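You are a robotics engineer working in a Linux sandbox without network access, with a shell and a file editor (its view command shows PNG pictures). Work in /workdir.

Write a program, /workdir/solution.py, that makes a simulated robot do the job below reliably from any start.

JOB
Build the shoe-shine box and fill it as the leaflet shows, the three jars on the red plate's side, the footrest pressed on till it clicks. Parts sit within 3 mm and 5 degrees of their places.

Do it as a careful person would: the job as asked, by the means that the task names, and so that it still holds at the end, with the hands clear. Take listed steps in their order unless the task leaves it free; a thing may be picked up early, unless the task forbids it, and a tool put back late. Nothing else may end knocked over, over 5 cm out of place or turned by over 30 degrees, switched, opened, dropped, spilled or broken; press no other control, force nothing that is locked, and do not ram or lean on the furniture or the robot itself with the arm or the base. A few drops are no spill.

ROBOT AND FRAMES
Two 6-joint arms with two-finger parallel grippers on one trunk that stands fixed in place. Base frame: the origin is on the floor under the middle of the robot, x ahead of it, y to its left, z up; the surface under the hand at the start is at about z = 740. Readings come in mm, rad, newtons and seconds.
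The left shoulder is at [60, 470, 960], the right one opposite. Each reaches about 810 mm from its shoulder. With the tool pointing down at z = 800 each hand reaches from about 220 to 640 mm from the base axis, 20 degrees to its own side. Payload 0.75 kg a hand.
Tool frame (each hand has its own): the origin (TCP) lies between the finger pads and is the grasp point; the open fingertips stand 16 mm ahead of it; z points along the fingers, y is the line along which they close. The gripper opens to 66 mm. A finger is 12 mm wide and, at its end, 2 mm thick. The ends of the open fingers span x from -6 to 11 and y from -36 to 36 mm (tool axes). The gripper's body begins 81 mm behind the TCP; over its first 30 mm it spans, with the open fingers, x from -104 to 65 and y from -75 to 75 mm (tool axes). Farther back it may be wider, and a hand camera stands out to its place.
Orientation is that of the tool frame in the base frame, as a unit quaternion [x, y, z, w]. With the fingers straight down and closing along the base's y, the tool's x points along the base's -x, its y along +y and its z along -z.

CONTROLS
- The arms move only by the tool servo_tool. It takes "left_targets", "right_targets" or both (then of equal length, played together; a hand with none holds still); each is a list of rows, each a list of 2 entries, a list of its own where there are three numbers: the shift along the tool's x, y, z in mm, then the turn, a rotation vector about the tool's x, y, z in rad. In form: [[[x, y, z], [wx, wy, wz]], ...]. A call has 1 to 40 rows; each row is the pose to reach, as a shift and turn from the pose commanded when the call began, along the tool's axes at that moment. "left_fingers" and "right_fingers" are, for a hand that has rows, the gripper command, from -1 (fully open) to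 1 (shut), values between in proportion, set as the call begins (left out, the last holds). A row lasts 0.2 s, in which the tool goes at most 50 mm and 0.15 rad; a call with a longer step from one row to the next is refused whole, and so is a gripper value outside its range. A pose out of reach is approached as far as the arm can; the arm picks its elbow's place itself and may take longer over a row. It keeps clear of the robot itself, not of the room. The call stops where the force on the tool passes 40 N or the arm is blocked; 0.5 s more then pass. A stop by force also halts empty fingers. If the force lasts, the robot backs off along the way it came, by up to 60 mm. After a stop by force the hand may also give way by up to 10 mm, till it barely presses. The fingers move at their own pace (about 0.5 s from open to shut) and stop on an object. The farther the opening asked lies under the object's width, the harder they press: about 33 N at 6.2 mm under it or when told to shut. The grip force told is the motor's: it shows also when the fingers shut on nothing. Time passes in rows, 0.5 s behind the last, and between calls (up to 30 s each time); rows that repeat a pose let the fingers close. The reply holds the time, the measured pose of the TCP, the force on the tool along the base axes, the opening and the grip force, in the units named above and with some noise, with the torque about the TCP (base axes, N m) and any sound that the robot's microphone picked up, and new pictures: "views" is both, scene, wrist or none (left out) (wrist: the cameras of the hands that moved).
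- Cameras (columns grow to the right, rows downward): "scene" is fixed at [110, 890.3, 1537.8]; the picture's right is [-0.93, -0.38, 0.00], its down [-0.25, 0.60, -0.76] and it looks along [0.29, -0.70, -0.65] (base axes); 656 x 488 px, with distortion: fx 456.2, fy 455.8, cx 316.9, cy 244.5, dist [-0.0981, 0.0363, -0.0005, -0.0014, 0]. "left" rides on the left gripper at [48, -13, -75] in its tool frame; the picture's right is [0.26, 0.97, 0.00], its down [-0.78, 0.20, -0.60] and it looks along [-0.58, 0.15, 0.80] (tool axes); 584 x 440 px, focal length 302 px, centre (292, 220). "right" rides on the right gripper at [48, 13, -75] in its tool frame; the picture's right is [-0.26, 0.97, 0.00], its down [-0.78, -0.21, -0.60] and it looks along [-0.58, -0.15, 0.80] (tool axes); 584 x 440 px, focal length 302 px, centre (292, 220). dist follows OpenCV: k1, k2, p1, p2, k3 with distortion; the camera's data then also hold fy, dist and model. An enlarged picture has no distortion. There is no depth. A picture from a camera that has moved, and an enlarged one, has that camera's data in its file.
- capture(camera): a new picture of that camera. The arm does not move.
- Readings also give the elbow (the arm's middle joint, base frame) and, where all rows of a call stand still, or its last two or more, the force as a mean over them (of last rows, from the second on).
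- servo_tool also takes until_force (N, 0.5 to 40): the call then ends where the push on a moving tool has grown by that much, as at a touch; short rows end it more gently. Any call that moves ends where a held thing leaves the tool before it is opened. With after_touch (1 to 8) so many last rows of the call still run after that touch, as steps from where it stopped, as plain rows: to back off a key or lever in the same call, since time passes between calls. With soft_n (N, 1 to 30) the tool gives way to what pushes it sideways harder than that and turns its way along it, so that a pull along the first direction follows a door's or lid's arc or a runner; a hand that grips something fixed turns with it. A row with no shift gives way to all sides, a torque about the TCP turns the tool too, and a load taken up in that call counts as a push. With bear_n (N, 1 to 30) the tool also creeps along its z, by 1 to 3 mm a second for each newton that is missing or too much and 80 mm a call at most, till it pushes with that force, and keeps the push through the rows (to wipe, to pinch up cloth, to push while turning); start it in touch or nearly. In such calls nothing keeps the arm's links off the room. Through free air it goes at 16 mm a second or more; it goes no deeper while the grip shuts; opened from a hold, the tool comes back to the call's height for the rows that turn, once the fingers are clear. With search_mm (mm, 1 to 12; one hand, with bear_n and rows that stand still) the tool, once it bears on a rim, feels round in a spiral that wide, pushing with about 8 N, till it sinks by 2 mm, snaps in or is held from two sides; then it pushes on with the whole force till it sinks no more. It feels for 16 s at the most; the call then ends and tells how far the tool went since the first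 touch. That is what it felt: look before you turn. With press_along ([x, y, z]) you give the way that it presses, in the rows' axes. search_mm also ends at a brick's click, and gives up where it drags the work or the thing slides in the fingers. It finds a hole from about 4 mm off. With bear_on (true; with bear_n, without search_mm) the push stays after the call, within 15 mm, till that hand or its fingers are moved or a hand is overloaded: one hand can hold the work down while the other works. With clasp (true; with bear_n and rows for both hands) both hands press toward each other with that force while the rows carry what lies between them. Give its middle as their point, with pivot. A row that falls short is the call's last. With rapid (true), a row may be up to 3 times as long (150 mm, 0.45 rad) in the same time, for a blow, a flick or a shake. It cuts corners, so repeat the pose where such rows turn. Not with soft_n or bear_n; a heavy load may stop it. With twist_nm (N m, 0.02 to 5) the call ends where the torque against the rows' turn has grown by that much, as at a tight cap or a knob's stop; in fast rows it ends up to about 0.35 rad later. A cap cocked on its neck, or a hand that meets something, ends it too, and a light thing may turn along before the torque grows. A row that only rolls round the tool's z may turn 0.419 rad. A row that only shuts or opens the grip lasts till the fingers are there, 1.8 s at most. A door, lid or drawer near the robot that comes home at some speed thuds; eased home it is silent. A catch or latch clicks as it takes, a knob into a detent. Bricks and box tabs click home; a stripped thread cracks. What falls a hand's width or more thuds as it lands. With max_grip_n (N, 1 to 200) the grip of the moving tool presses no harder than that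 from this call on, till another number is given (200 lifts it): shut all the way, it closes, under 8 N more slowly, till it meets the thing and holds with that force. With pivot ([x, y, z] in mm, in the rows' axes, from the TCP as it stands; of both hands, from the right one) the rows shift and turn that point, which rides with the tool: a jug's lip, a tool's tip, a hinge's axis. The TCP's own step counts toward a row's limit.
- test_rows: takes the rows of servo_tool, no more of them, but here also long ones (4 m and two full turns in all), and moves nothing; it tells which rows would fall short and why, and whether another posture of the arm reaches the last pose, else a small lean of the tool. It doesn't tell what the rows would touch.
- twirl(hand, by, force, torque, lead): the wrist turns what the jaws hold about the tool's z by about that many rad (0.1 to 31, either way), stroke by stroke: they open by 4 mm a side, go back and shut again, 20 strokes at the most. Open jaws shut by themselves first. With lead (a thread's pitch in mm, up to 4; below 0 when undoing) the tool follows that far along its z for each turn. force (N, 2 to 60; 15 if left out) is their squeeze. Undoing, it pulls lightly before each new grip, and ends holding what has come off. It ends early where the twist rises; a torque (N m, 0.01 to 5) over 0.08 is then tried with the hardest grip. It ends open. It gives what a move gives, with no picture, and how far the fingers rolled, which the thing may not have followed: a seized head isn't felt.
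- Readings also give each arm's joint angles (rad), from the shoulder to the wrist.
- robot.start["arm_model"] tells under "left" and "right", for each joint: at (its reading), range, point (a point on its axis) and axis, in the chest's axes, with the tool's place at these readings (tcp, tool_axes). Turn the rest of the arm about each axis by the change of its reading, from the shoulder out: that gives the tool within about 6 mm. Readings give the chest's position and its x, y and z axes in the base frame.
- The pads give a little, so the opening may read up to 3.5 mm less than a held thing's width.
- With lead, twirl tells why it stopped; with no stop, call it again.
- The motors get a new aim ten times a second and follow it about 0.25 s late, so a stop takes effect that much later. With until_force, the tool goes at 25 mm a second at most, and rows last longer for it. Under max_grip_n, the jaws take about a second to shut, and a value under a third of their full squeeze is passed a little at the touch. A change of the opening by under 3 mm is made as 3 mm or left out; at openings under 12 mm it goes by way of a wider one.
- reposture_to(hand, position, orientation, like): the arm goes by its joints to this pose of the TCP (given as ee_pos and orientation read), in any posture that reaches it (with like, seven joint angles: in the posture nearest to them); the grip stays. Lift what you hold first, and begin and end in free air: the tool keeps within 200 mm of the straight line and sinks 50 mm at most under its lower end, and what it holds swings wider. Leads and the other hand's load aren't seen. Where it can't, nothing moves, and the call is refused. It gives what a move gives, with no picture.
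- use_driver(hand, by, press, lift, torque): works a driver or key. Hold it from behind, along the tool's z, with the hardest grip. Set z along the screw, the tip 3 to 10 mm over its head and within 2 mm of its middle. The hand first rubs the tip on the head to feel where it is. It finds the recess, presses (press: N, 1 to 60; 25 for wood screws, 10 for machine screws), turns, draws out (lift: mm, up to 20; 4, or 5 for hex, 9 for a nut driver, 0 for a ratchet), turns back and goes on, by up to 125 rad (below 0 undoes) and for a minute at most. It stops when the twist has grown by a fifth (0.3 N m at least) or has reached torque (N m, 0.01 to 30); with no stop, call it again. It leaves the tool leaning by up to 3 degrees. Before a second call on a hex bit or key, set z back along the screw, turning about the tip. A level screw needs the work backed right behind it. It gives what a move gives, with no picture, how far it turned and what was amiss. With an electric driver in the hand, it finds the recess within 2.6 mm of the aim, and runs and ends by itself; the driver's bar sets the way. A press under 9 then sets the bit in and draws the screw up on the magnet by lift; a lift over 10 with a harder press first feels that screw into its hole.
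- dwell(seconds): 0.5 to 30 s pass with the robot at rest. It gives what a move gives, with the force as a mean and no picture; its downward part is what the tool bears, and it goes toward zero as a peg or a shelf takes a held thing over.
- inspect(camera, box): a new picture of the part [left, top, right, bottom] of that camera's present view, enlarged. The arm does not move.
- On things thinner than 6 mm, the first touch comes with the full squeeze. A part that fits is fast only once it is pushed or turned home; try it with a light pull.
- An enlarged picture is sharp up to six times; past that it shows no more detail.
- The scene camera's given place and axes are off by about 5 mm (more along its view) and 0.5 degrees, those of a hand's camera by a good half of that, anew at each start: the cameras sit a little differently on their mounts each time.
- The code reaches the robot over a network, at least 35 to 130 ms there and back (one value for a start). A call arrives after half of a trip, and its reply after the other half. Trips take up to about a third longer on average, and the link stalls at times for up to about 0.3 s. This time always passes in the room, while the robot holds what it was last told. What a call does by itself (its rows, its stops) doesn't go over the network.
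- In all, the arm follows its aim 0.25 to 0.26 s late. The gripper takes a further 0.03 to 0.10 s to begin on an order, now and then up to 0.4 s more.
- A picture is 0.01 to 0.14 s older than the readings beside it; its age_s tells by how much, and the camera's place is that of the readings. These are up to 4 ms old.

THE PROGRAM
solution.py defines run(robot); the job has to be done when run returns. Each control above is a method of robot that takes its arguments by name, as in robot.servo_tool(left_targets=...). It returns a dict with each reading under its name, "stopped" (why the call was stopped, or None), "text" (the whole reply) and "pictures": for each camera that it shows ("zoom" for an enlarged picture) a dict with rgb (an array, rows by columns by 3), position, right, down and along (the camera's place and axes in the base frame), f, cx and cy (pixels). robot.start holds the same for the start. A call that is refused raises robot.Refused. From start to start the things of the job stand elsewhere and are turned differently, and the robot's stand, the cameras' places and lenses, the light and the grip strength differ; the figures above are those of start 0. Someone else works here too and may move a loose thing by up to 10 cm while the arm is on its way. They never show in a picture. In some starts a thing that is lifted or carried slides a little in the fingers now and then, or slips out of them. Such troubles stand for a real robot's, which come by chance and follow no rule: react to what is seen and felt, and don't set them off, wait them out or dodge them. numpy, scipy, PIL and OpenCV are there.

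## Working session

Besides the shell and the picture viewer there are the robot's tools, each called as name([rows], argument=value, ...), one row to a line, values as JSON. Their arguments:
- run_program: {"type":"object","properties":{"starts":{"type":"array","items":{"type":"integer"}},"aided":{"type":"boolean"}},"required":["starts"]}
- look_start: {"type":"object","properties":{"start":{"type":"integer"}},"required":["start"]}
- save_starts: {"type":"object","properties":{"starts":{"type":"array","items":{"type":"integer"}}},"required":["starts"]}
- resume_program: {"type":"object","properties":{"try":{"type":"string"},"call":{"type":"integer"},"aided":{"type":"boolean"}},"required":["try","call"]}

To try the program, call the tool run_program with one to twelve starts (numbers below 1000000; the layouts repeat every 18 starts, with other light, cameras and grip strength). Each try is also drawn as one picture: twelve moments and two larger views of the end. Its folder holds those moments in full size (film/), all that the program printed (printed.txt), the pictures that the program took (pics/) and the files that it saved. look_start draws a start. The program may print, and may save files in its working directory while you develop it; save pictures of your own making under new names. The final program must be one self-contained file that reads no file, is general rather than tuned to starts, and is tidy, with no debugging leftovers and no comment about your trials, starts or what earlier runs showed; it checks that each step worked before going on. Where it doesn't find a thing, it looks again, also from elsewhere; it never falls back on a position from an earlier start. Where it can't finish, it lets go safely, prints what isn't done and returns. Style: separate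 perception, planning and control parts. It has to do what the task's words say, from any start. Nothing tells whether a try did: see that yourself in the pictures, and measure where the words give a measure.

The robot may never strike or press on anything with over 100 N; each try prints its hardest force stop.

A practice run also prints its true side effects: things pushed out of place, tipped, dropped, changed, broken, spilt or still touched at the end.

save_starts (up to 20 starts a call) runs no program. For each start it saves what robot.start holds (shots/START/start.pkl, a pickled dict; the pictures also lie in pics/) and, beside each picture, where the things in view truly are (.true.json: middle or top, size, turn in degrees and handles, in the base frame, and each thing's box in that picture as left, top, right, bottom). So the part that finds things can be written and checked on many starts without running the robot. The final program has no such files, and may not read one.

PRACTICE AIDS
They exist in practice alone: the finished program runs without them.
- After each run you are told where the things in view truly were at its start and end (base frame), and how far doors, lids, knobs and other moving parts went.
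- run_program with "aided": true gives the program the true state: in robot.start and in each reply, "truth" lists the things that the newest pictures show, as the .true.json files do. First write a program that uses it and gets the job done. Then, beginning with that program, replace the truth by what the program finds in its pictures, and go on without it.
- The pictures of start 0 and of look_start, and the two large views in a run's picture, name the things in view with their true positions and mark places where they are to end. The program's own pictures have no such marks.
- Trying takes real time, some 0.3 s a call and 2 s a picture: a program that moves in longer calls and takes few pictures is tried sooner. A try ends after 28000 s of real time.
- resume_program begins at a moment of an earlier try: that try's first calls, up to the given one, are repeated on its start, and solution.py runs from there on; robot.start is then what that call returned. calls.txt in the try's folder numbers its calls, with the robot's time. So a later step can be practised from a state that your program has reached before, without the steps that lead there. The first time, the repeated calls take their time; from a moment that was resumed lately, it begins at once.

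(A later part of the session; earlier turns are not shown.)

```bash
cd /workdir; cat src/g_grasps.py src/c_parts.py
```

```text
# ======================================================================================
# Planning: where things belong, and how they can be held
# ======================================================================================

FITS = {
    POST: (None, 7.0, 12.0, (0.3, 0.3, 0.35, 1.6, 1.6, 1.5)),
    LONG_PANEL: (POST, 114.0, WALL, (0.5, 0.4, 0.3, 1.0, 0.15, 0.2)),
    SHORT_PANEL: (POST, 67.0, WALL, (0.5, 0.4, 0.3, 1.0, 0.25, 0.3)),
    DIVIDER: (LONG_PANEL, 74.5, WALL, (0.5, 0.5, 0.3, 1.0, 0.2, 0.4)),
    HANDLE: (SHORT_PANEL, 121.5, WALL, (0.5, 0.4, 0.3, 0.8, 0.15, 0.2)),
    RAIL: (POST, POST_Y, 12.0, (1.5, 1.5, 0.4, 0.7, 0.3, 1.0)),
    FOOTREST: (HANDLE, 28.0, 9.0, (0.8, 1.8, 1.5, 1.5, 1.0, 1.0)),
}
STANDS = (None, 20.0, WALL, (4.0, 4.0, 0.2, 0.15, 0.15, 0.1))
TOLERANCE, ANGLE_TOLERANCE = 3.0, 5.0


class Goal:
    """A place in the box, in the floor's frame.

    A part meets its mates at two mouths, `span` either way along its x, and goes into them by
    `rise` mm. Then it is free to move within its `play`. A round thing has to stand within `limit` mm.
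    """

    def __init__(self, kind, x, y, z, yaw=0):
        self.kind, self.T, self.body = kind, upright(x, y, z, yaw * RAD), None
        self.limit = TOLERANCE - 0.9
        self.mate, self.span, self.rise, play = FITS.get(kind, STANDS)
        self.play = leeway(*play)
        self.ends = vec((-self.span, 0, kind.shape.low[2]), (self.span, 0, kind.shape.low[2]))
        self.mouths = self.ends + self.rise * UP


def leaflet_steps():
    """The leaflet's steps in their order; within a step the order is free."""
    corners = ((-1, -1), (1, -1), (1, 1), (-1, 1))
    return [
        [Goal(POST, sx * POST_X, sy * POST_Y, 0, 90 * k) for k, (sx, sy) in enumerate(corners)],
        [Goal(LONG_PANEL, 0, s * POST_Y, 0, 90 + 90 * s) for s in (-1, 1)],
        [Goal(SHORT_PANEL, s * POST_X, 0, 0, 90 * s) for s in (-1, 1)],
        [Goal(DIVIDER, s * DIVIDER_X, 0, 0, 90) for s in (-1, 1)],
        [Goal(HANDLE, 0, 0, 0)],
        [Goal(RAIL, s * POST_X, 0, 46, 90) for s in (-1, 1)],
        [Goal(kind, s * ITEM_X, -ITEM_Y, 0) for s, kind in ((0, BROWN_JAR), (-1, BLACK_JAR), (1, WHITE_JAR))],
        [Goal(kind, s * ITEM_X, ITEM_Y, 0) for s, kind in ((0, BRUSH), (-1, BOTTLE), (1, CAN))],
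        [Goal(FOOTREST, 0, 0, 126)],
    ]


class Box:
    """The box, as far as it is built."""

    def __init__(self, scene):
        self.scene, self.steps, self.clicked = scene, leaflet_steps(), False
        self.goals = [goal for step in self.steps for goal in step]

    def open_goals(self):
        """The empty goals of the first step that is not done."""
        steps = ([goal for goal in step if goal.body is None] for step in self.steps)
        return next((goals for goals in steps if goals), [])

    def loose(self, kind):
        return [body for body in self.scene.all(kind) if body.seat is None]

    def open_places(self, kind):
        """The poses in the box at which a missing thing of some kind may well be."""
        empty = [goal for goal in self.goals if goal.body is None]
        if kind.round:
            return [self.place(goal) @ shift(x, y) for goal in empty if goal.kind.round
                    for x, y in ((0, 0), (-10, -7), (-10, 7), (10, -7), (10, 7))]
        return [self.place(goal) for goal in empty if goal.kind is kind]

    def mates(self, goal):
        """The filled goals whose parts take a goal's two ends; none if that is the floor."""
        filled = [g for g in self.goals if g.kind is goal.mate and g.body is not None]
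        return [min(filled, key=lambda g: g.kind.shape.distance(apply(inverse(g.T), [mouth])))
                for mouth in apply(goal.T, goal.mouths) if filled]

    def lean(self, goal):
        """How far each of a goal's mouths is from its place, in its axes, as the mates really stand."""
        off = np.zeros((2, 3))
        for k, mate in enumerate(self.mates(goal)):
            off[k] = apply(inverse(goal.T) @ mate.body.T @ inverse(mate.T) @ goal.T, goal.mouths[k]) - goal.mouths[k]
        return off

    def place(self, goal):
        return self.scene.floor.world() @ goal.T

    def misfit(self, goal, body):
        """How far each end of a body is from its place, in the goal's axes."""
        return apply(inverse(self.place(goal)) @ body.world(), goal.ends) - goal.ends

    def error(self, goal, body):
        """How far a body is from its place, in mm at its middle and in degrees."""
        T = inverse(self.place(goal)) @ body.world()
        angle = tilt_of(T) if goal.kind.round else min(norm(rot_log(T[:3, :3] @ rot_z(goal.kind.same)), 1))
        off = apply(T, body.shape.middle) - body.shape.middle
        return norm(off * (1, 1, 0.4 if goal.kind.round else 1)), angle / RAD

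    def sits(self, goal, body):
        """Whether a body is at its place. One that fits into others cannot be as far off as it may seem."""
        distance, angle = self.error(goal, body)
        if goal.kind is FOOTREST:
            return self.clicked and distance < 3 * TOLERANCE
        if goal.kind.round:
            return distance < goal.limit and angle < ANGLE_TOLERANCE
        return distance < TOLERANCE + 0.5 and angle < ANGLE_TOLERANCE + 1 and self.misfit(goal, body)[:, 2].max() < 2.5

    def fill(self, goal, body):
        """Notes that a body sits at a goal, and so within the play that it has there."""
        belief, yaw = self.scene.belief, yaw_of(inverse(self.place(goal)) @ body.world())
        belief.attach(body, self.scene.floor)
        belief.turn(body, pose(rot_z(-yaw if goal.kind.round else wrap(yaw, np.pi) - yaw)))
        if goal.kind.round:
            self.scene.stand(body)
        else:
            belief.loosen(body, wobble(body, 0.5))
            belief.update(body, self.scene.floor, goal.T, np.linalg.inv(0.4 * goal.play))
        goal.body, body.seat, body.play = body, goal.T, goal.play

    def release(self, body):
        """Notes that a body sits at no goal."""
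        self.scene.belief.attach(body, None)
        for goal in self.goals:
            if goal.body is body:
                goal.body = body.seat = None

    def make_do(self, goals):
        """Gives some goals the job's whole tolerance; tells whether that has filled one."""
        for goal in goals:
            goal.limit = TOLERANCE
        self.take_stock()
        return any(goal.body for goal in goals)

    def take_stock(self):
        """Empties the goals whose parts are gone or off, and fills those at which a loose part sits."""
        for goal in self.goals:
            if goal.body not in self.scene.things:
                goal.body = None
            elif goal.kind.round and self.error(goal, goal.body)[0] > goal.limit + 0.5 + 1.5 * self.clicked:
                self.release(goal.body)
            for body in self.loose(goal.kind):
                if goal.body is None and body.parent is None and self.sits(goal, body):
                    self.fill(goal, body)


class Grasp:
    """A tool pose in a thing's frame, the thing's width there, and how unwelcome that hold is."""

    def __init__(self, T, width, cost=0.0):
        self.T, self.width, self.cost = T, width, cost
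        self.opening = min(FULL_GAP, width + 13)


def pinches(point, closing, width, cost=0.0, ahead=0.0, count=24):
    """The grasps that close along an axis on a point, which lies `ahead` of the TCP."""
    y = unit(closing)
    z = unit(np.cross(y, np.cross(-UP, y))) if abs(y[2]) < 0.9 else vec(0, 1, 0)
    square_on = pose(np.c_[np.cross(y, z), y, z], point)
    return [Grasp(square_on @ pose(rot_y(pitch) @ rot_z(roll)) @ pose(p=-FINGER_TIP * ahead / 16), width, cost + ahead / 12)
            for pitch in np.arange(count) * 2 * np.pi / count for roll in HALVES]


def board_pinches(places, thickness, z=33):
    grasps = []
    for x in places:
        grasps += pinches((x, 0, z), (0, 1, 0), thickness, (x / 55) ** 2, count=48 if abs(x) > 90 else 24)
        grasps += pinches((x, 0, WALL / 2), UP, WALL, 3 + (x / 55) ** 2, 17 - thickness / 2)
    return grasps


def round_pinches(*levels):
    return [grasp for z, width, cost, ahead in levels
            for grasp in pinches((0, 0, z), (0, 1, 0), width, cost, ahead, 48 if ahead > 12 else 24)]


def all_pinches(kind):
    if kind is POST:
        by_pin = [grasp for k, closing in enumerate(rot_z(np.arange(16) * np.pi / 16)[:, 0])
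                  for grasp in pinches((0, 0, 54), closing, 9, 2.5, 12.5, 48)
                  if grasp.T[2, 2] < -0.3 and (grasp.T[2, 0] > 0.7 or (k % 2 == 0 and grasp.T[2, 0] > -0.3))]
        holds = (24, 0, 0), (36, 0.3, 0), (12, 1, 0), (23, 0.5, 8), (39, 0.5, 12)
        return by_pin + [grasp for closing in np.eye(3)[:2] for z, cost, ahead in holds
                         for grasp in pinches((0, 0, z), closing, 28, cost, ahead)]
    if kind is LONG_PANEL:
        return board_pinches((0, -22, 22, -58, 58, -75, 75, -92, 92, -106, 106), 10)
    if kind is SHORT_PANEL:
        return board_pinches((-18, 18, -33, 33, -48, 48), 10)
    if kind is DIVIDER:
        return board_pinches((20, 36, 52), 6)
    if kind is HANDLE:
        return [grasp for x, z, cost in ((0, 120, 0), (22, 118, 0.2), (45, 114, 0.7), (62, 105, 1.3), (62, 60, 2), (0, 30, 2))
                for grasp in pinches((x, 0, z), (0, 1, 0), 10, cost)] + board_pinches((105,), 10)
    if kind is RAIL:
        return [grasp for x in (0, 25, 50) for ahead in (13, 14.5)
                for grasp in pinches((x, 0, 6), (0, 1, 0), 28, (x / 55) ** 2, ahead)]
    if kind is FOOTREST:
        return [grasp for x, width in ((0, 53), (-30, 51), (30, 55)) for ahead in (2, 8)
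                for grasp in pinches((x, 0, 16), (0, 1, 0), width, (x / 25) ** 2, ahead)]
    if kind is BOTTLE:
        return round_pinches((93, 23.6, 0, 0), (94, 23.6, 0, 13), (55, 43.6, 0.5, 0), (30, 43.6, 1, 0))
    if kind is CAN:
        return round_pinches((85, 42, 0, 0), (91, 42, 0, 13), (60, 43.6, 0.3, 0), (35, 43.6, 1, 0))
    if kind is BRUSH:
        return round_pinches((67, 29.6, 0, 6), (67, 29.6, 0, 13), (70, 29.6, 1.5, 16), (42, 18, 1, 6), (24, 45, 2, 8))
    return round_pinches((45, 47, 0, 0), (54, 47, 0.3, 0), (55, 47, 0, 13), (22, 45, 1, 0))


@functools.cache
def grasps_of(kind):
    """The grasps of a kind that leave room for the hand; its `same` turns give the others."""
    grasps = all_pinches(kind)
    poses, space = np.array([g.T for g in grasps]), Space([Body(kind)], ())
    opened, shut = (space.hand(poses, np.array([getattr(g, size) for g in grasps])) for size in ("opening", "width"))
    return list(itertools.compress(grasps, (opened > 1.5) & (shut > -1.4)))


# ======================================================================================
# The kit
# ======================================================================================

TABLE_Z = 740.0
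RACK_PITCH, RACK_BASE = 40.0, 6.0
WALL = 46.0
POST_X, POST_Y, DIVIDER_X = 125.0, 78.0, 40.0
ITEM_X, ITEM_Y = 80.0, 39.0
QUARTERS = np.arange(4) * np.pi / 2
HALVES = np.arange(2) * np.pi


def square(x, y, half, z0, z1):
    return x - half, x + half, y - half, y + half, z0, z1


def floor_shape():
    holes = [square(x, y, 7.4, -12, 0) for x in (-POST_X, POST_X) for y in (-POST_Y, POST_Y)]
    return Shape().carved([(-145, 145, -98, 98, -17, 0)], holes).done()


def post_shape():
    shape = Shape().carved([square(0, 0, 14, 0, 46), square(0, 0, 6.9, -12, 0)],
                           [(8, 14, -5.6, 5.6, 0, 46), (-5.6, 5.6, 8, 14, 0, 46)])
    return shape.lathe([(46, 4.5), (56.5, 4.5), (58, 3)]).done()


def panel_shape(half, grooves, width):
    return Shape().carved([(-half, half, -5, 5, 0, WALL)],
                          [(x - width / 2, x + width / 2, 1, 5, 0, WALL) for x in grooves]).done()


def divider_shape():
    return Shape().carved([(-76.5, 76.5, -3, 3, 0, WALL)], [(-5.6, 5.6, -3, 3, 22, WALL)]).done()


def handle_shape():
    slots = [(x - 3.6, x + 3.6, -5, 5, 0, 23.2) for x in (-DIVIDER_X, DIVIDER_X)]
    return Shape().carved([(-123.5, 123.5, -5, 5, 0, WALL), (-80, 80, -5, 5, 0, 125), (-30, 30, -5, 5, 0, 135)],
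                          slots + [(-42, 42, -5, 5, 74, 102)]).done()


def rail_shape():
    shape = Shape().carved([(-95, 95, -14, 14, 0, 12)])
    return shape.ring(12, -5.2, -POST_Y).ring(12, -5.2, POST_Y).done()


def container_shape(label, *profile):
    """A round container whose label begins at that height."""
    return Shape().lathe(profile).ring(label, profile[1][1], facing=-1).done()


def footrest_shape():
    half = np.array([(-100, 12), (-96, 19.5), (-88, 22.5), (-60, 22), (-18.5, 19.3), (20, 24.5), (50, 28),
                     (74, 25.5), (92, 19), (101, 11), (104.5, 3)])
    rim = np.r_[half * (1, -1), half[::-1]]
    shape = Shape().outline(rim, 21)
    for part in (rim[rim[:, 0] <= -18.5], rim[rim[:, 0] >= -18.5]):
        shape.solid([(x, y, z) for x, y in part for z in (11, 21)])
    for x in (-80, -66, -52, 30, 44, 58, 72):
        shape.outline(vec((-3, -19), (-3, 19), (3, 19), (3, -19)) + (x, 0), 21.7)
    return shape.carved([(-60, 60, -18, 18, 0, 11)], [(-30.6, 30.6, -5.6, 5.6, 0, 10)]).done()


def holder_shape():
    holes = [square(x, 0, 8, 3, 16) for x in (-90, -30, 30, 90)]
    return Shape().carved([(-108.3, 108.3, -22, 22, 0, 16)], holes).done()


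def leaflet_shape():
    sheet = np.array([(0, -215, 2), (0, 215, 2), (147, 215, 257), (147, -215, 257)])
    shape = Shape().solid(np.r_[sheet, sheet + (4, 0, -2)])
    for a, b in zip(sheet, np.roll(sheet, 1, axis=0)):
        shape.line(a, b, (a + b) / 2 - sheet.mean(0))
    return shape.done()


class Kind:
    """What the things of one name have in common.

    `same` lists the turns about z that leave such a thing as it is (None: it is round), and `alike`
    those that change only a detail. `band` is the range of heights over which it has its colour.
    `falls` are the rolls, in degrees, at which it can come to lie. `chance` is the share of its
    edges that may seem to fit a picture where it is not.
    """

    def __init__(self, name, shape, colour, same=(0.0,), alike=(0.0,), band=(-99, 999), falls=(90,), chance=0.35):
        self.name, self.shape, self.colour, self.band, self.falls = name, shape, colour, band, falls
        self.round = same is None
        self.same = np.arange(24) * np.pi / 12 if self.round else np.array(same)
        self.alike = np.array(alike)
        self.roughness, self.chance = (0.3, 0.19) if self.round else (0.12, chance)

    def details(self):
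        """The edge points by which the look-alike turns differ."""
        points, tree = self.shape.points, KDTree(self.shape.points)
        return KDTree(points[tree.query(points @ rot_z(self.alike).swapaxes(1, 2))[0].max(0) > 1.5])


JAR_SHAPE = container_shape(7.8, (0, 20.6), (2.1, 22.6), (47.1, 22.6), (47.1, 23.5), (60.5, 23.5), (62, 21.9))
BOTTLE_SHAPE = container_shape(15.0, (0, 20.2), (2.2, 21.7), (73.2, 21.7), (84.5, 11.8), (100.6, 11.8), (102, 10.4))
BRUSH_SHAPE = Shape().lathe([(0, 20.5), (19, 20.5)]).lathe(
    [(19, 22.5), (28.6, 22.5), (32, 19), (32, 9), (54.4, 9), (60.5, 14.9), (72.8, 14.9), (80, 8.1)]).done()
CAN_SHAPE = container_shape(12.7, (0, 19.8), (2, 21.7), (71, 21.7), (74, 21.1), (98.6, 21.1), (102, 17.8))
FLOOR = Kind("box floor", floor_shape(), "tan", alike=HALVES, chance=0.28)
POST = Kind("corner post", post_shape(), "walnut", alike=QUARTERS, band=(-99, 46.5), chance=0.3)
LONG_PANEL = Kind("long panel", panel_shape(116.5, (-DIVIDER_X, DIVIDER_X), 7.2), "green", alike=HALVES)
SHORT_PANEL = Kind("short panel", panel_shape(69.5, (0,), 11.2), "green", alike=HALVES)
DIVIDER = Kind("divider", divider_shape(), "tan", same=HALVES, falls=(90, 180))
HANDLE = Kind("handle board", handle_shape(), "tan", same=HALVES)
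RAIL = Kind("rail", rail_shape(), "walnut", same=HALVES)
BLACK_JAR = Kind("black jar", JAR_SHAPE, "black", None, band=(7, 999), falls=(89, 180))
BROWN_JAR = Kind("brown jar", JAR_SHAPE, "brown", None, band=(7, 999), falls=(89, 180))
WHITE_JAR = Kind("white jar", JAR_SHAPE, "white", None, band=(7, 999), falls=(89, 180))
BOTTLE = Kind("bottle", BOTTLE_SHAPE, "blue", None, band=(9, 999))
BRUSH = Kind("brush", BRUSH_SHAPE, "tan", None, falls=(85, 100))
CAN = Kind("can", CAN_SHAPE, "red", None, band=(9, 999))
FOOTREST = Kind("footrest", footrest_shape(), "walnut", alike=HALVES, band=(11.5, 21.3), falls=(50, 90, 180))
HOLDER = Kind("post holder", holder_shape(), "tan", same=HALVES, falls=())
LEAFLET = Kind("leaflet", leaflet_shape(), "white")
RACK = Kind("rack", Shape().block((-75, 75, -26, 26, -RACK_BASE, 20)).done(), "tan")
BOARDS = (LONG_PANEL, SHORT_PANEL, DIVIDER, HANDLE)
REVERSIBLE = (LONG_PANEL, SHORT_PANEL, RAIL)
KIT = {LONG_PANEL: 2, SHORT_PANEL: 2, HANDLE: 1, DIVIDER: 2, LEAFLET: 1, HOLDER: 1, FOOTREST: 1, RAIL: 2,
       BOTTLE: 1, CAN: 1, BRUSH: 1, BROWN_JAR: 1, BLACK_JAR: 1, POST: 4, WHITE_JAR: 1}
NEEDED = {kind: number for kind, number in KIT.items() if kind not in (LEAFLET, HOLDER)}
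FINGER = {sign: Kind("finger", shape, "black") for sign, shape in FINGER_SHAPES.items()}
PALM = Kind("palm", PALM_SHAPE, "black")
LOWER_LINK = Kind("forearm", FOREARM_SHAPE, "black")
UPPER_LINK = Kind("upper arm", UPPER_ARM_SHAPE, "black")


class Body(Frame):
    """A thing of some kind at some pose. One that is built in has a `seat` in its parent's frame,
    and the covariance `play` round it. `misses` counts the latest pictures that failed to show it."""

    seat = play = None
    turn_evidence, misses = 0.0, 0

    def __init__(self, kind, T=None, parent=None):
        super().__init__(T, parent)
        self.kind, self.shape = kind, kind.shape

    def home(self):
        """The pose round which it is to be looked for."""
        return self.world() if self.seat is None else self.parent.world() @ self.seat

    def slack(self):
        """The covariance of a move from there that it may have made since it was last seen."""
        if self.seat is not None:
            return self.play
        if self.kind is FLOOR:
            return leeway(5, 5, 0.1, 0.05, 0.05, 2)
        if self.parent is None:
            return level_doubt(self.T, 6, 0.5, 0.5, 6)
        if isinstance(self.parent, Body):
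            return leeway(3, 3, 0.2, 0.15, 0.15, 0) if self.kind.round else wobble(self, 4)
        return swivel(self, 3) + leeway(4, 0.7, 4, 1.5, 0, 1.5, at=inverse(self.T))


def wobble(body, size):
    """The covariance of a move that takes a body's corners about `size` mm from their places."""
    x, y, z = np.maximum(-body.shape.low, body.shape.high)
    angles = size / np.maximum(np.hypot((y, x, x), (z, z, y)), 40) / RAD
    return leeway(0.7 * size, 0.7 * size, 0.5 * size, *angles)


def swivel(held, times=1.0):
    """The covariance of the move that a light knock gives a thing between the fingertips."""
    return times ** 2 * leeway(0.3, 0.06, 0.3, 0.13, 2.5, 0.13, at=inverse(held.T) @ shift(2.5, 0, 11))
```

```bash
cd /workdir; cat src/f_search.py src/d_belief.py
```

```text
# ======================================================================================
# Perception: finding things
# ======================================================================================

TABLE_AREA = (vec(230, -640), vec(860, 700))
FALLEN_DOUBTS = (4.0, 3.0, 4.0, 5.0)


def resting(kind, turn, height):
    """The pose of a thing that is turned so and rests at that height, centred on the origin."""
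    corners = np.vstack(kind.shape.corners) @ turn.T
    middle = turn @ kind.shape.middle
    return pose(turn, (-middle[0], -middle[1], height - corners[:, 2].min()))


def righted(body):
    """The pose of a round thing that was let go on its rim and has come to stand."""
    T = body.world()
    return upright(*(T[:3, 3] - UP * body.shape.high[0] * np.sin(tilt_of(T))), yaw_of(T))


def upturned(kind, T):
    """The pose of a thing that fills the same room as at T, but the other way up."""
    return T @ pose(p=kind.shape.middle) @ pose(rot_y(np.pi)) @ pose(p=-kind.shape.middle)


def camera_doubt(belief, picture, T, reference=None):
    """The covariance with which the doubt of a picture's camera blurs the pose T in `reference`."""
    through = adjoint(inverse(T) @ picture.camera.world())
    return through @ belief.doubt(picture.camera, reference) @ through.T + 1e-9 * np.eye(6)


class Chart:
    """How strongly a colour shows, taking many pictures together, in the space over the table."""

    CELL = 3.0

    def __init__(self, colour, pictures, known, area):
        self.pictures, self.low = pictures, area[0]
        self.size = tuple(((area[1] - area[0]) / self.CELL).astype(int))
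        self.images = []
        for p in pictures:
            fresh = p.beside([body for body in known if body.kind.colour == colour])
            weight = p.unscreened * (0.3 + 0.7 * fresh)
            share = colour_share(colour, p.tint(p.smooth)) * (0.4 + 0.6 * fresh)
            self.images.append(np.uint8(255 * np.dstack([share * weight, weight, p.sight(known)])))

    def layer(self, z):
        sums = np.zeros((*self.size[::-1], 2), np.float32)
        plane = np.array([[self.CELL, 0, self.low[0]], [0, self.CELL, self.low[1]], [0, 0, z], [0, 0, 1]])
        for p, image in zip(self.pictures, self.images):
            H = np.c_[np.eye(3, 2) * p.focal, np.r_[p.centre, 1]] @ inverse(p.camera.world())[:3] @ plane
            depth = H[2, 0] * np.arange(self.size[0]) + H[2, 1] * np.arange(self.size[1])[:, None] + H[2, 2]
            seen = cv2.warpPerspective(image, H, self.size, flags=cv2.WARP_INVERSE_MAP) / np.float32(255)
            weight = (depth > 30) * (depth < REMOTE * seen[..., 2] + 12) * (250 / np.maximum(depth, 200)) ** 3
            sums += np.float32(weight)[..., None] * seen[..., :2]
        return sums[..., 0] / (sums[..., 1] + 0.03)

    def _stencils(self, kind, rest):
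        """For some heights, the chart's layer and a stencil: positive in the thing, negative round it."""
        half = int((kind.shape.radius + 14) / self.CELL)
        x, y = np.meshgrid(*[np.arange(-half, half + 1) * self.CELL] * 2)
        stencils = []
        for z in np.quantile(apply(rest, kind.shape.spots)[:, 2], (0.25, 0.6, 0.93)):
            points = apply(inverse(rest), np.c_[x.ravel(), y.ravel(), np.full(x.size, z)])
            distance = kind.shape.distance(points).reshape(x.shape)
            inside, outside = distance < 1, (distance > 4) & (distance < 14)
            stencils.append((self.layer(z), np.float32(inside / (inside.sum() + 1) - 0.7 * outside / outside.sum())))
        return half, stencils

    def peaks(self, kind, rest):
        """The poses, turned and shifted from `rest`, at which the colours suggest such a thing."""
        half, stencils = self._stencils(kind, rest)
        period = 2 * np.pi / (max(len(kind.same), len(kind.alike)) if abs(rest[2, 2]) > 0.9 else 1)
        best, yaws = np.zeros((2, *self.size[::-1]), np.float32)
        for yaw in np.linspace(0, period, int(period * kind.shape.radius / 9) + 1, endpoint=False):
            turn = cv2.getRotationMatrix2D((half, half), -yaw / RAD, 1)
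            score = sum(cv2.filter2D(layer, -1, cv2.warpAffine(s, turn, s.shape), borderType=cv2.BORDER_CONSTANT)
                        for layer, s in stencils) / len(stencils)
            yaws[score > best] = yaw
            best = np.maximum(best, score)
        rows, columns = np.nonzero((best == cv2.dilate(best, np.ones((9, 9), np.uint8))) & (best > 0.1))
        order = np.argsort(-best[rows, columns])[:60]
        return [upright(*(self.low + self.CELL * vec(c, r)), 0, yaws[r, c]) @ rest
                for r, c in zip(rows[order], columns[order])]

    def lumps(self, kind):
        """Poses of any tilt and height at which the colours suggest such a thing, the best first."""
        rng, shape = np.random.default_rng(0), kind.shape
        origin, cell = np.r_[self.low, TABLE_Z], vec(self.CELL, self.CELL, 5)
        volume = np.pad([self.layer(TABLE_Z + 5 * k) for k in range(1, 34)], ((1, 1), (0, 0), (0, 0))).T
        volume[..., 0] = -1
        shell = rng.uniform(shape.low - 14, shape.high + 14, (1000, 3))
        shell = shell[np.abs(shape.distance(shell) - 9) < 5][:len(shape.spots)]

        def values(poses, points):
            cells = ((apply(poses, points - shape.middle) - origin) / cell + 0.5).astype(int)
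            return volume.ravel("F")[np.ravel_multi_index(np.moveaxis(cells, -1, 0), volume.shape, "clip", "F")]

        strength = volume.clip(0, None).ravel() ** 4 + 1e-9
        seeds = np.unravel_index(rng.choice(volume.size, 200, p=strength / strength.sum()), volume.shape)
        poses = pose(np.eye(3), origin + cell * np.transpose(seeds))
        for size in np.r_[8, np.geomspace(2, 0.12, 22)]:
            steps = rng.normal(size=(16, 6)) * np.repeat((12 * min(size, 1), 0.4 * size), 3)
            tries = poses[:, None] @ np.array([np.eye(4), *map(twist, steps)])
            scores = values(tries, shape.spots).mean(2) - 0.7 * values(tries, shell).clip(0, None).mean(2)
            poses = tries[np.arange(len(poses)), scores.argmax(1)]
        best = []
        for T in poses[np.argsort(-scores.max(1))[:60]]:
            if all(overlap(Body(kind, T @ pose(p=-shape.middle)), Body(kind, other)) < 0.7 for other in best):
                best.append(T @ pose(p=-shape.middle))
        return best


def in_sight(body, picture, blockers):
    """The pixels of those of a body's spots that the picture shows, and their share of all."""
    points = apply(body.world(), body.shape.spots)
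    seen = picture.shows(points, blockers, body)
    return picture.project(points[seen])[0], seen.mean()


def best_pictures(body, pictures, blockers, count, least=0.0):
    """The pictures that show most of a body, and largest, and more than the share `least` of it."""
    shares = vec(*[in_sight(body, p, blockers)[1] for p in pictures])
    sizes = vec(*[p.focal / max(p.project(body.world()[:3, 3])[1], 150) for p in pictures])
    worth = shares ** 1.5 * sizes * (shares > least)
    return [pictures[k] for k in np.argsort(worth)[::-1][:count] if worth[k] > 0.1]


def colour_fill(body, picture, blockers):
    """The share of a body, as far as it is in sight, that shows its colour."""
    pixels, share = in_sight(body, picture, blockers)
    return float(colour_share(body.kind.colour, picture.tint(picture.sample(pixels[None]))).mean()) if share else 0.0


def overlap(a, b):
    """The share of the body a that lies inside the body b."""
    return float((b.shape.distance(apply(inverse(b.world()) @ a.world(), a.shape.spots)) < 1).mean())


class Guess:
    """A thing that may be there, fitted to the pictures that show it best."""

    def __init__(self, belief, kind, T, doubt, pictures, blockers):
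        self.body = body = Body(kind, T)
        self.pictures = best_pictures(body, pictures, blockers, 4)
        fit = fill = count = 0
        for picture in self.pictures:
            both = doubt + camera_doubt(belief, picture, body.T)
            match = Match(body, picture, both, blockers)
            fit += match.support * match.count - 0.5 * match.strain ** 2
            fill += match.count * colour_fill(Body(kind, match.T), picture, blockers)
            count += match.count
            if match.good:
                body.T = body.T @ twist(doubt @ np.linalg.solve(both, untwist(inverse(body.T) @ match.T)))
                gained = np.linalg.solve(np.eye(6) + match.information @ both, match.information)
                doubt = doubt - doubt @ gained @ doubt
        self.support, self.fill = fit / (count + 10), fill / (count + 1)
        self.score = self.support * (0.5 + 0.5 * self.fill)


class Scene:
    """The things on the table, as far as they are known."""

    def __init__(self, belief):
        self.belief, self.floor = belief, Body(FLOOR)
        self.things, self.rack, self.footprints = [self.floor], [], np.zeros((0, 2))
        belief.add(self.floor, np.zeros(6))

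    def all(self, kind):
        return [body for body in self.things if body.kind is kind]

    def missing(self, wanted):
        """How many of the wanted things (kind: number) are not known."""
        return {kind: number - len(self.all(kind)) for kind, number in wanted.items() if len(self.all(kind)) < number}

    def on_table(self, points):
        """Which points lie among the places where things have stood, and so over the table."""
        edges = ConvexHull(np.r_[self.footprints, apply(self.floor.T, FLOOR.shape.spots)[:, :2]]).equations
        return (points[..., :2] @ edges[:, :2].T + edges[:, 2]).max(-1) < 8

    def vacant(self, body):
        return all(max(overlap(body, other), overlap(other, body)) < 0.25 for other in self.things)

    def see(self, body, picture, slack=None, starts=(), least=0.0):
        """Fits a body to a picture and, if it fits well, takes that in. Gives the match, or None.

        `slack` is the covariance of a move that the body may have made unnoticed, from where it is
        or from other `starts`. Such a move is believed only if clearly more edges fit after it.
        """
        doubt = self.belief.doubt(body, picture.camera)
        match = first = Match(body, picture, doubt, self.things)
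        if slack is not None and first.count >= 20 and (first.support < 0.62 or first.strain > 3.5):
            def worth(m):
                return (m.support - body.kind.chance) * min(m.count, first.count) - 0.3 * m.strain ** 2

            best = worth(first)
            for k, start in enumerate([body.home(), *starts]):
                other = Match(body, picture, doubt + slack, self.things, start)
                gain = worth(other) - (4 + 0.06 * first.count) * (2 if k else 1)
                if other.good and other.count >= 20 and gain > best:
                    match, best = other, gain
        if match.count >= 40:
            body.misses = body.misses + 1 if match.support < body.kind.chance else 0
        if not match.good or match.support < least:
            return None
        if match is not first:
            body.put(match.start)
            self.belief.loosen(body, slack)
        measured = inverse(picture.camera.world()) @ match.T
        self.belief.update(body, picture.camera, measured, match.information, match.pull)
        return match

    def settle(self, body, kept):
        """Keeps only a share of what is known of how a built-in body sits within its play."""
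        body.T = body.seat @ twist(kept * untwist(inverse(body.seat) @ body.T))
        self.belief.fade(body, kept, np.zeros(6))
        self.belief.loosen(body, (1 - kept ** 2) * body.play)

    def stand(self, body):
        """Takes in that a round thing has come to stand upright on the box's floor."""
        body.put(righted(body))
        body.T = upright(*body.T[:2, 3], 0, yaw_of(body.T))
        self.belief.fade(body, vec(1, 1, 0, 0, 0, 1), spread(0.5, 0.5, 0.15, 0.1, 0.1, 0))

    def check_turn(self, body, picture):
        """Turns a body to the likeliest of its look-alike turns; tells whether it stayed as it was."""
        if len(body.kind.alike) == 1:
            return True
        doubt = self.belief.doubt(body, picture.camera) + leeway(*[0.3] * 6)
        turns = pose(rot_z(body.kind.alike))
        evidence = body.turn_evidence + vec(*[
            Match(body, picture, doubt, self.things, body.world() @ turn).detail_evidence() for turn in turns])
        best = evidence.argmax()
        body.turn_evidence = np.roll(evidence, -best)
        self.belief.turn(body, turns[best])
        return best == 0

    def forget(self, body):
        self.things.remove(body)
        self.belief.remove(body)

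    def take(self, guess, doubts):
        """Adds a guessed thing to the scene."""
        body = guess.body
        if body.kind in REVERSIBLE and body.T[2, 2] < 0:
            body.T = upturned(body.kind, body.T)
        self.things.append(body)
        self.footprints = np.r_[self.footprints, apply(body.T, body.shape.spots)[:, :2]]
        self.belief.begin(body, level_doubt(body.T, *doubts))
        for picture in guess.pictures:
            self.see(body, picture)
        for picture in guess.pictures[::-1]:
            self.check_turn(body, picture)
        return body

    def locate_floor(self, pictures, also=()):
        """Begins anew with the floor where the pictures show it best, turned about as it was."""
        floor, slack = self.floor, leeway(12, 12, 0.1, 0.1, 0.1, 4)
        others = [body for body in self.things if floor not in body.chain()]
        peaks = Chart(FLOOR.colour, pictures, others, TABLE_AREA).peaks(FLOOR, upright(0, 0, TABLE_Z + 20))[:4]
        places = [min(T @ pose(rot_z(HALVES)), key=lambda turned: norm(turned - floor.T)) for T in peaks]

        def worth(T):
            matches = [Match(floor, p, slack + camera_doubt(self.belief, p, T), self.things, T)
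                       for p in best_pictures(Body(FLOOR, T), pictures, others, 3)]
            return sum(m.support * m.count for m in matches) / (sum(m.count for m in matches) + 100)

        floor.T = max([*also, *places], key=worth, default=floor.T)
        self.belief.begin(floor, slack)

    def choose(self, kind, count, places, pictures, doubts, least=0.3):
        """Adds the `count` things of a kind that fit the pictures best, starting from `places`."""
        guesses = [Guess(self.belief, kind, T, level_doubt(T, *doubts), pictures, self.things)
                   for place in places for T in place @ pose(rot_z(kind.alike))]
        chosen = []
        for guess in sorted(guesses, key=lambda g: -g.score):
            if len(chosen) < count and guess.score > least and self.vacant(guess.body):
                chosen.append(self.take(guess, doubts))
        return chosen

    def _vacant_places(self, kind, places, count):
        return list(itertools.islice((T for T in places if self.vacant(Body(kind, T))), count))

    def find_standing(self, kind, count, pictures, least):
        """Looks for things that are laid out for the job, wherever the colours suggest one."""
        if kind in BOARDS:
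            count -= len(self.find_in_rack(kind, count, pictures))
        if not count:
            return
        chart, places = Chart(kind.colour, pictures, self.things, TABLE_AREA), []
        for turn in [np.eye(3), rot_y(np.pi / 2)][:1 + (kind is POST)]:
            rest = resting(kind, turn, TABLE_Z + RACK_BASE * (kind in BOARDS))
            places += self._vacant_places(kind, chart.peaks(kind, rest), count + 3)
        if kind is POST:
            places += [T @ pose(rot_z(angle * RAD)) for T in places if tilt_of(T) < 0.1 for angle in (30, 60)]
        slack = 25.0 if kind is LEAFLET else 4 + kind.shape.radius / 25
        doubts = slack, 2.0 if kind is POST else 0.7, 0.1, slack / kind.shape.radius / RAD
        self.choose(kind, count, places, pictures, doubts, least)

    def find_in_rack(self, kind, count, pictures):
        """Looks for boards in the rack's other slots, beside those that are known."""
        boards = [body.world() for body in self.things if body.kind in BOARDS]
        places = []
        for T in [board @ shift(y=slot * RACK_PITCH) for board in boards for slot in (-2, -1, 1, 2)]:
            if all(norm(T[:3, 3] - other[:3, 3]) > RACK_PITCH / 2 for other in places + boards):
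                places.append(T)
        return self.choose(kind, count, places, pictures, (2.0, 0.5, 0.5, 0.7))

    def find_kit(self, pictures):
        """Looks for all the things as they are laid out, the clearest first."""
        for least in (0.42, 0.3):
            for kind, number in self.missing(KIT).items():
                self.find_standing(kind, number, pictures, least)
        self.rack = [Body(RACK, body.T) for body in self.things if body.kind in BOARDS]

    def find_strays(self, pictures, area, least, hints):
        """Looks for the missing things, which may lie any way up or at the poses `hints(kind)`."""
        for kind, count in self.missing(NEEDED).items():
            chart = Chart(kind.colour, pictures, self.things, area)
            places = self._vacant_places(kind, chart.lumps(kind), count + 2)
            for roll, height in itertools.product((0, *kind.falls), (0, 20)):
                rest = resting(kind, rot_x(roll * RAD), TABLE_Z + height)
                places += self._vacant_places(kind, chart.peaks(kind, rest), count)
            if kind is POST:
                places += [T @ pose(rot_z(angle * RAD)) for T in places for angle in (30, 60)]
            if kind not in REVERSIBLE:
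                places += [upturned(kind, T) for T in places]
            if kind in BOARDS:
                places += self._vacant_places(kind, [slot.T for slot in self.rack], 7)
            self.choose(kind, count, places + hints(kind), pictures, FALLEN_DOUBTS, least)

    def absent(self, body, pictures):
        """Whether some pictures together should show a body well, but fit it hardly better than by chance."""
        matches = [Match(body, p, self.belief.doubt(body, p.camera), self.things) for p in pictures]
        count, fitting = sum(m.count for m in matches), sum(m.support * m.count for m in matches)
        return count > (90 if body.parent else 50) and fitting < (body.kind.chance + 0.06) * count

    def review(self, pictures):
        """Takes in where some pictures show the things, and forgets those that they should show and do not."""
        floor = self.floor
        others = [body for body in self.things if floor not in body.chain()]
        matches = [Match(floor, p, self.belief.doubt(floor, p.camera), self.things)
                   for p in best_pictures(floor, pictures, others, 3, 0.4)]
        if floor.misses or any(match.support < 0.45 for match in matches):
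            self.locate_floor(pictures, [floor.T])
        for picture in pictures:
            self.see(floor, picture)
        floor.misses = 0
        for body in [body for body in self.things if body.kind in NEEDED and body.parent in (None, floor)]:
            telling = best_pictures(body, pictures, self.things, 4, 0.3 if body.parent else 0.6)
            seen = [self.see(body, picture, body.slack()) for picture in telling]
            if len(telling) > 1 and not any(seen) and self.absent(body, telling):
                self.forget(body)


# ======================================================================================
# Perception: what is known, and how well
# ======================================================================================

class Belief:
    """A Kalman filter over the small errors of all frames: arms, cameras and things."""

    def __init__(self):
        self.P = np.zeros((0, 0))
        self.slots = {}

    def add(self, frame, deviations):
        """Begins anew with a frame, whose errors have these standard deviations."""
        if frame not in self.slots:
            self.slots[frame] = slice(len(self.P), len(self.P) + len(deviations))
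            self.P = np.pad(self.P, (0, len(deviations)))
        self.fade(frame, 0.0, deviations)

    def begin(self, frame, covariance):
        self.add(frame, np.zeros(6))
        self.P[self.slots[frame], self.slots[frame]] = covariance

    def remove(self, frame):
        gone = self.slots.pop(frame)
        self.P = np.delete(np.delete(self.P, gone, 0), gone, 1)
        size = gone.stop - gone.start
        self.slots = {f: s if s.start < gone.start else slice(s.start - size, s.stop - size)
                      for f, s in self.slots.items()}

    def save(self):
        return self.P.copy(), {frame: dict(vars(frame)) for frame in self.slots}

    def restore(self, saved):
        self.P = saved[0].copy()
        for frame, state in saved[1].items():
            vars(frame).update(state)

    def fade(self, frame, kept, deviations):
        """Keeps a share of a frame's errors and adds fresh ones."""
        slot = self.slots[frame]
        scale = np.ones(len(self.P))
        scale[slot] = kept
        self.P *= np.outer(scale, scale)
        self.P[slot, slot] += np.diag(np.square(deviations))

    def loosen(self, frame, covariance):
        """Allows for an unknown small move of a frame."""
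        self.P[self.slots[frame], self.slots[frame]] += covariance

    def jacobian(self, frame, reference=None):
        """How the errors move `frame` against `reference`, in the frame's own axes."""
        J = np.zeros((6, len(self.P)))
        chain, other = frame.chain(), reference.chain() if reference else []
        for link in chain + other:
            if link in self.slots and (link in chain) != (link in other):
                J[:, self.slots[link]] = link.motions() * (1 if link in chain else -1)
        return adjoint(inverse(frame.world())) @ J

    def doubt(self, frame, reference=None):
        J = self.jacobian(frame, reference)
        return J @ self.P @ J.T

    def attach(self, frame, parent):
        J = self.jacobian(frame, parent)
        change = np.eye(len(self.P))
        change[self.slots[frame]] = J
        self.P = change @ self.P @ change.T
        frame.attach(parent)

    def turn(self, frame, change):
        """Gives a frame other axes, without moving what is known of its errors."""
        slot = self.slots[frame]
        self.P[slot] = adjoint(inverse(change)) @ self.P[slot]
        self.P[:, slot] = self.P[:, slot] @ adjoint(inverse(change)).T
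        frame.T = frame.T @ change

    def update(self, frame, reference, measured, information, pull=0.0):
        """Takes in a measurement of `frame` in `reference`, given by its information matrix and
        its gradient `pull` at the pose `measured`."""
        made = np.zeros(len(self.P))
        for _ in range(2):
            J = self.jacobian(frame, reference)
            gain = self.P @ J.T @ np.linalg.inv(np.eye(6) + information @ J @ self.P @ J.T)
            lack = untwist(inverse(frame.world()) @ reference.world() @ measured)
            step = gain @ (information @ (lack + J @ made) + pull) - made
            for link, slot in self.slots.items():
                link.correct(step[slot])
            made += step
        self.P -= gain @ information @ J @ self.P
        self.P = (self.P + self.P.T) / 2
```

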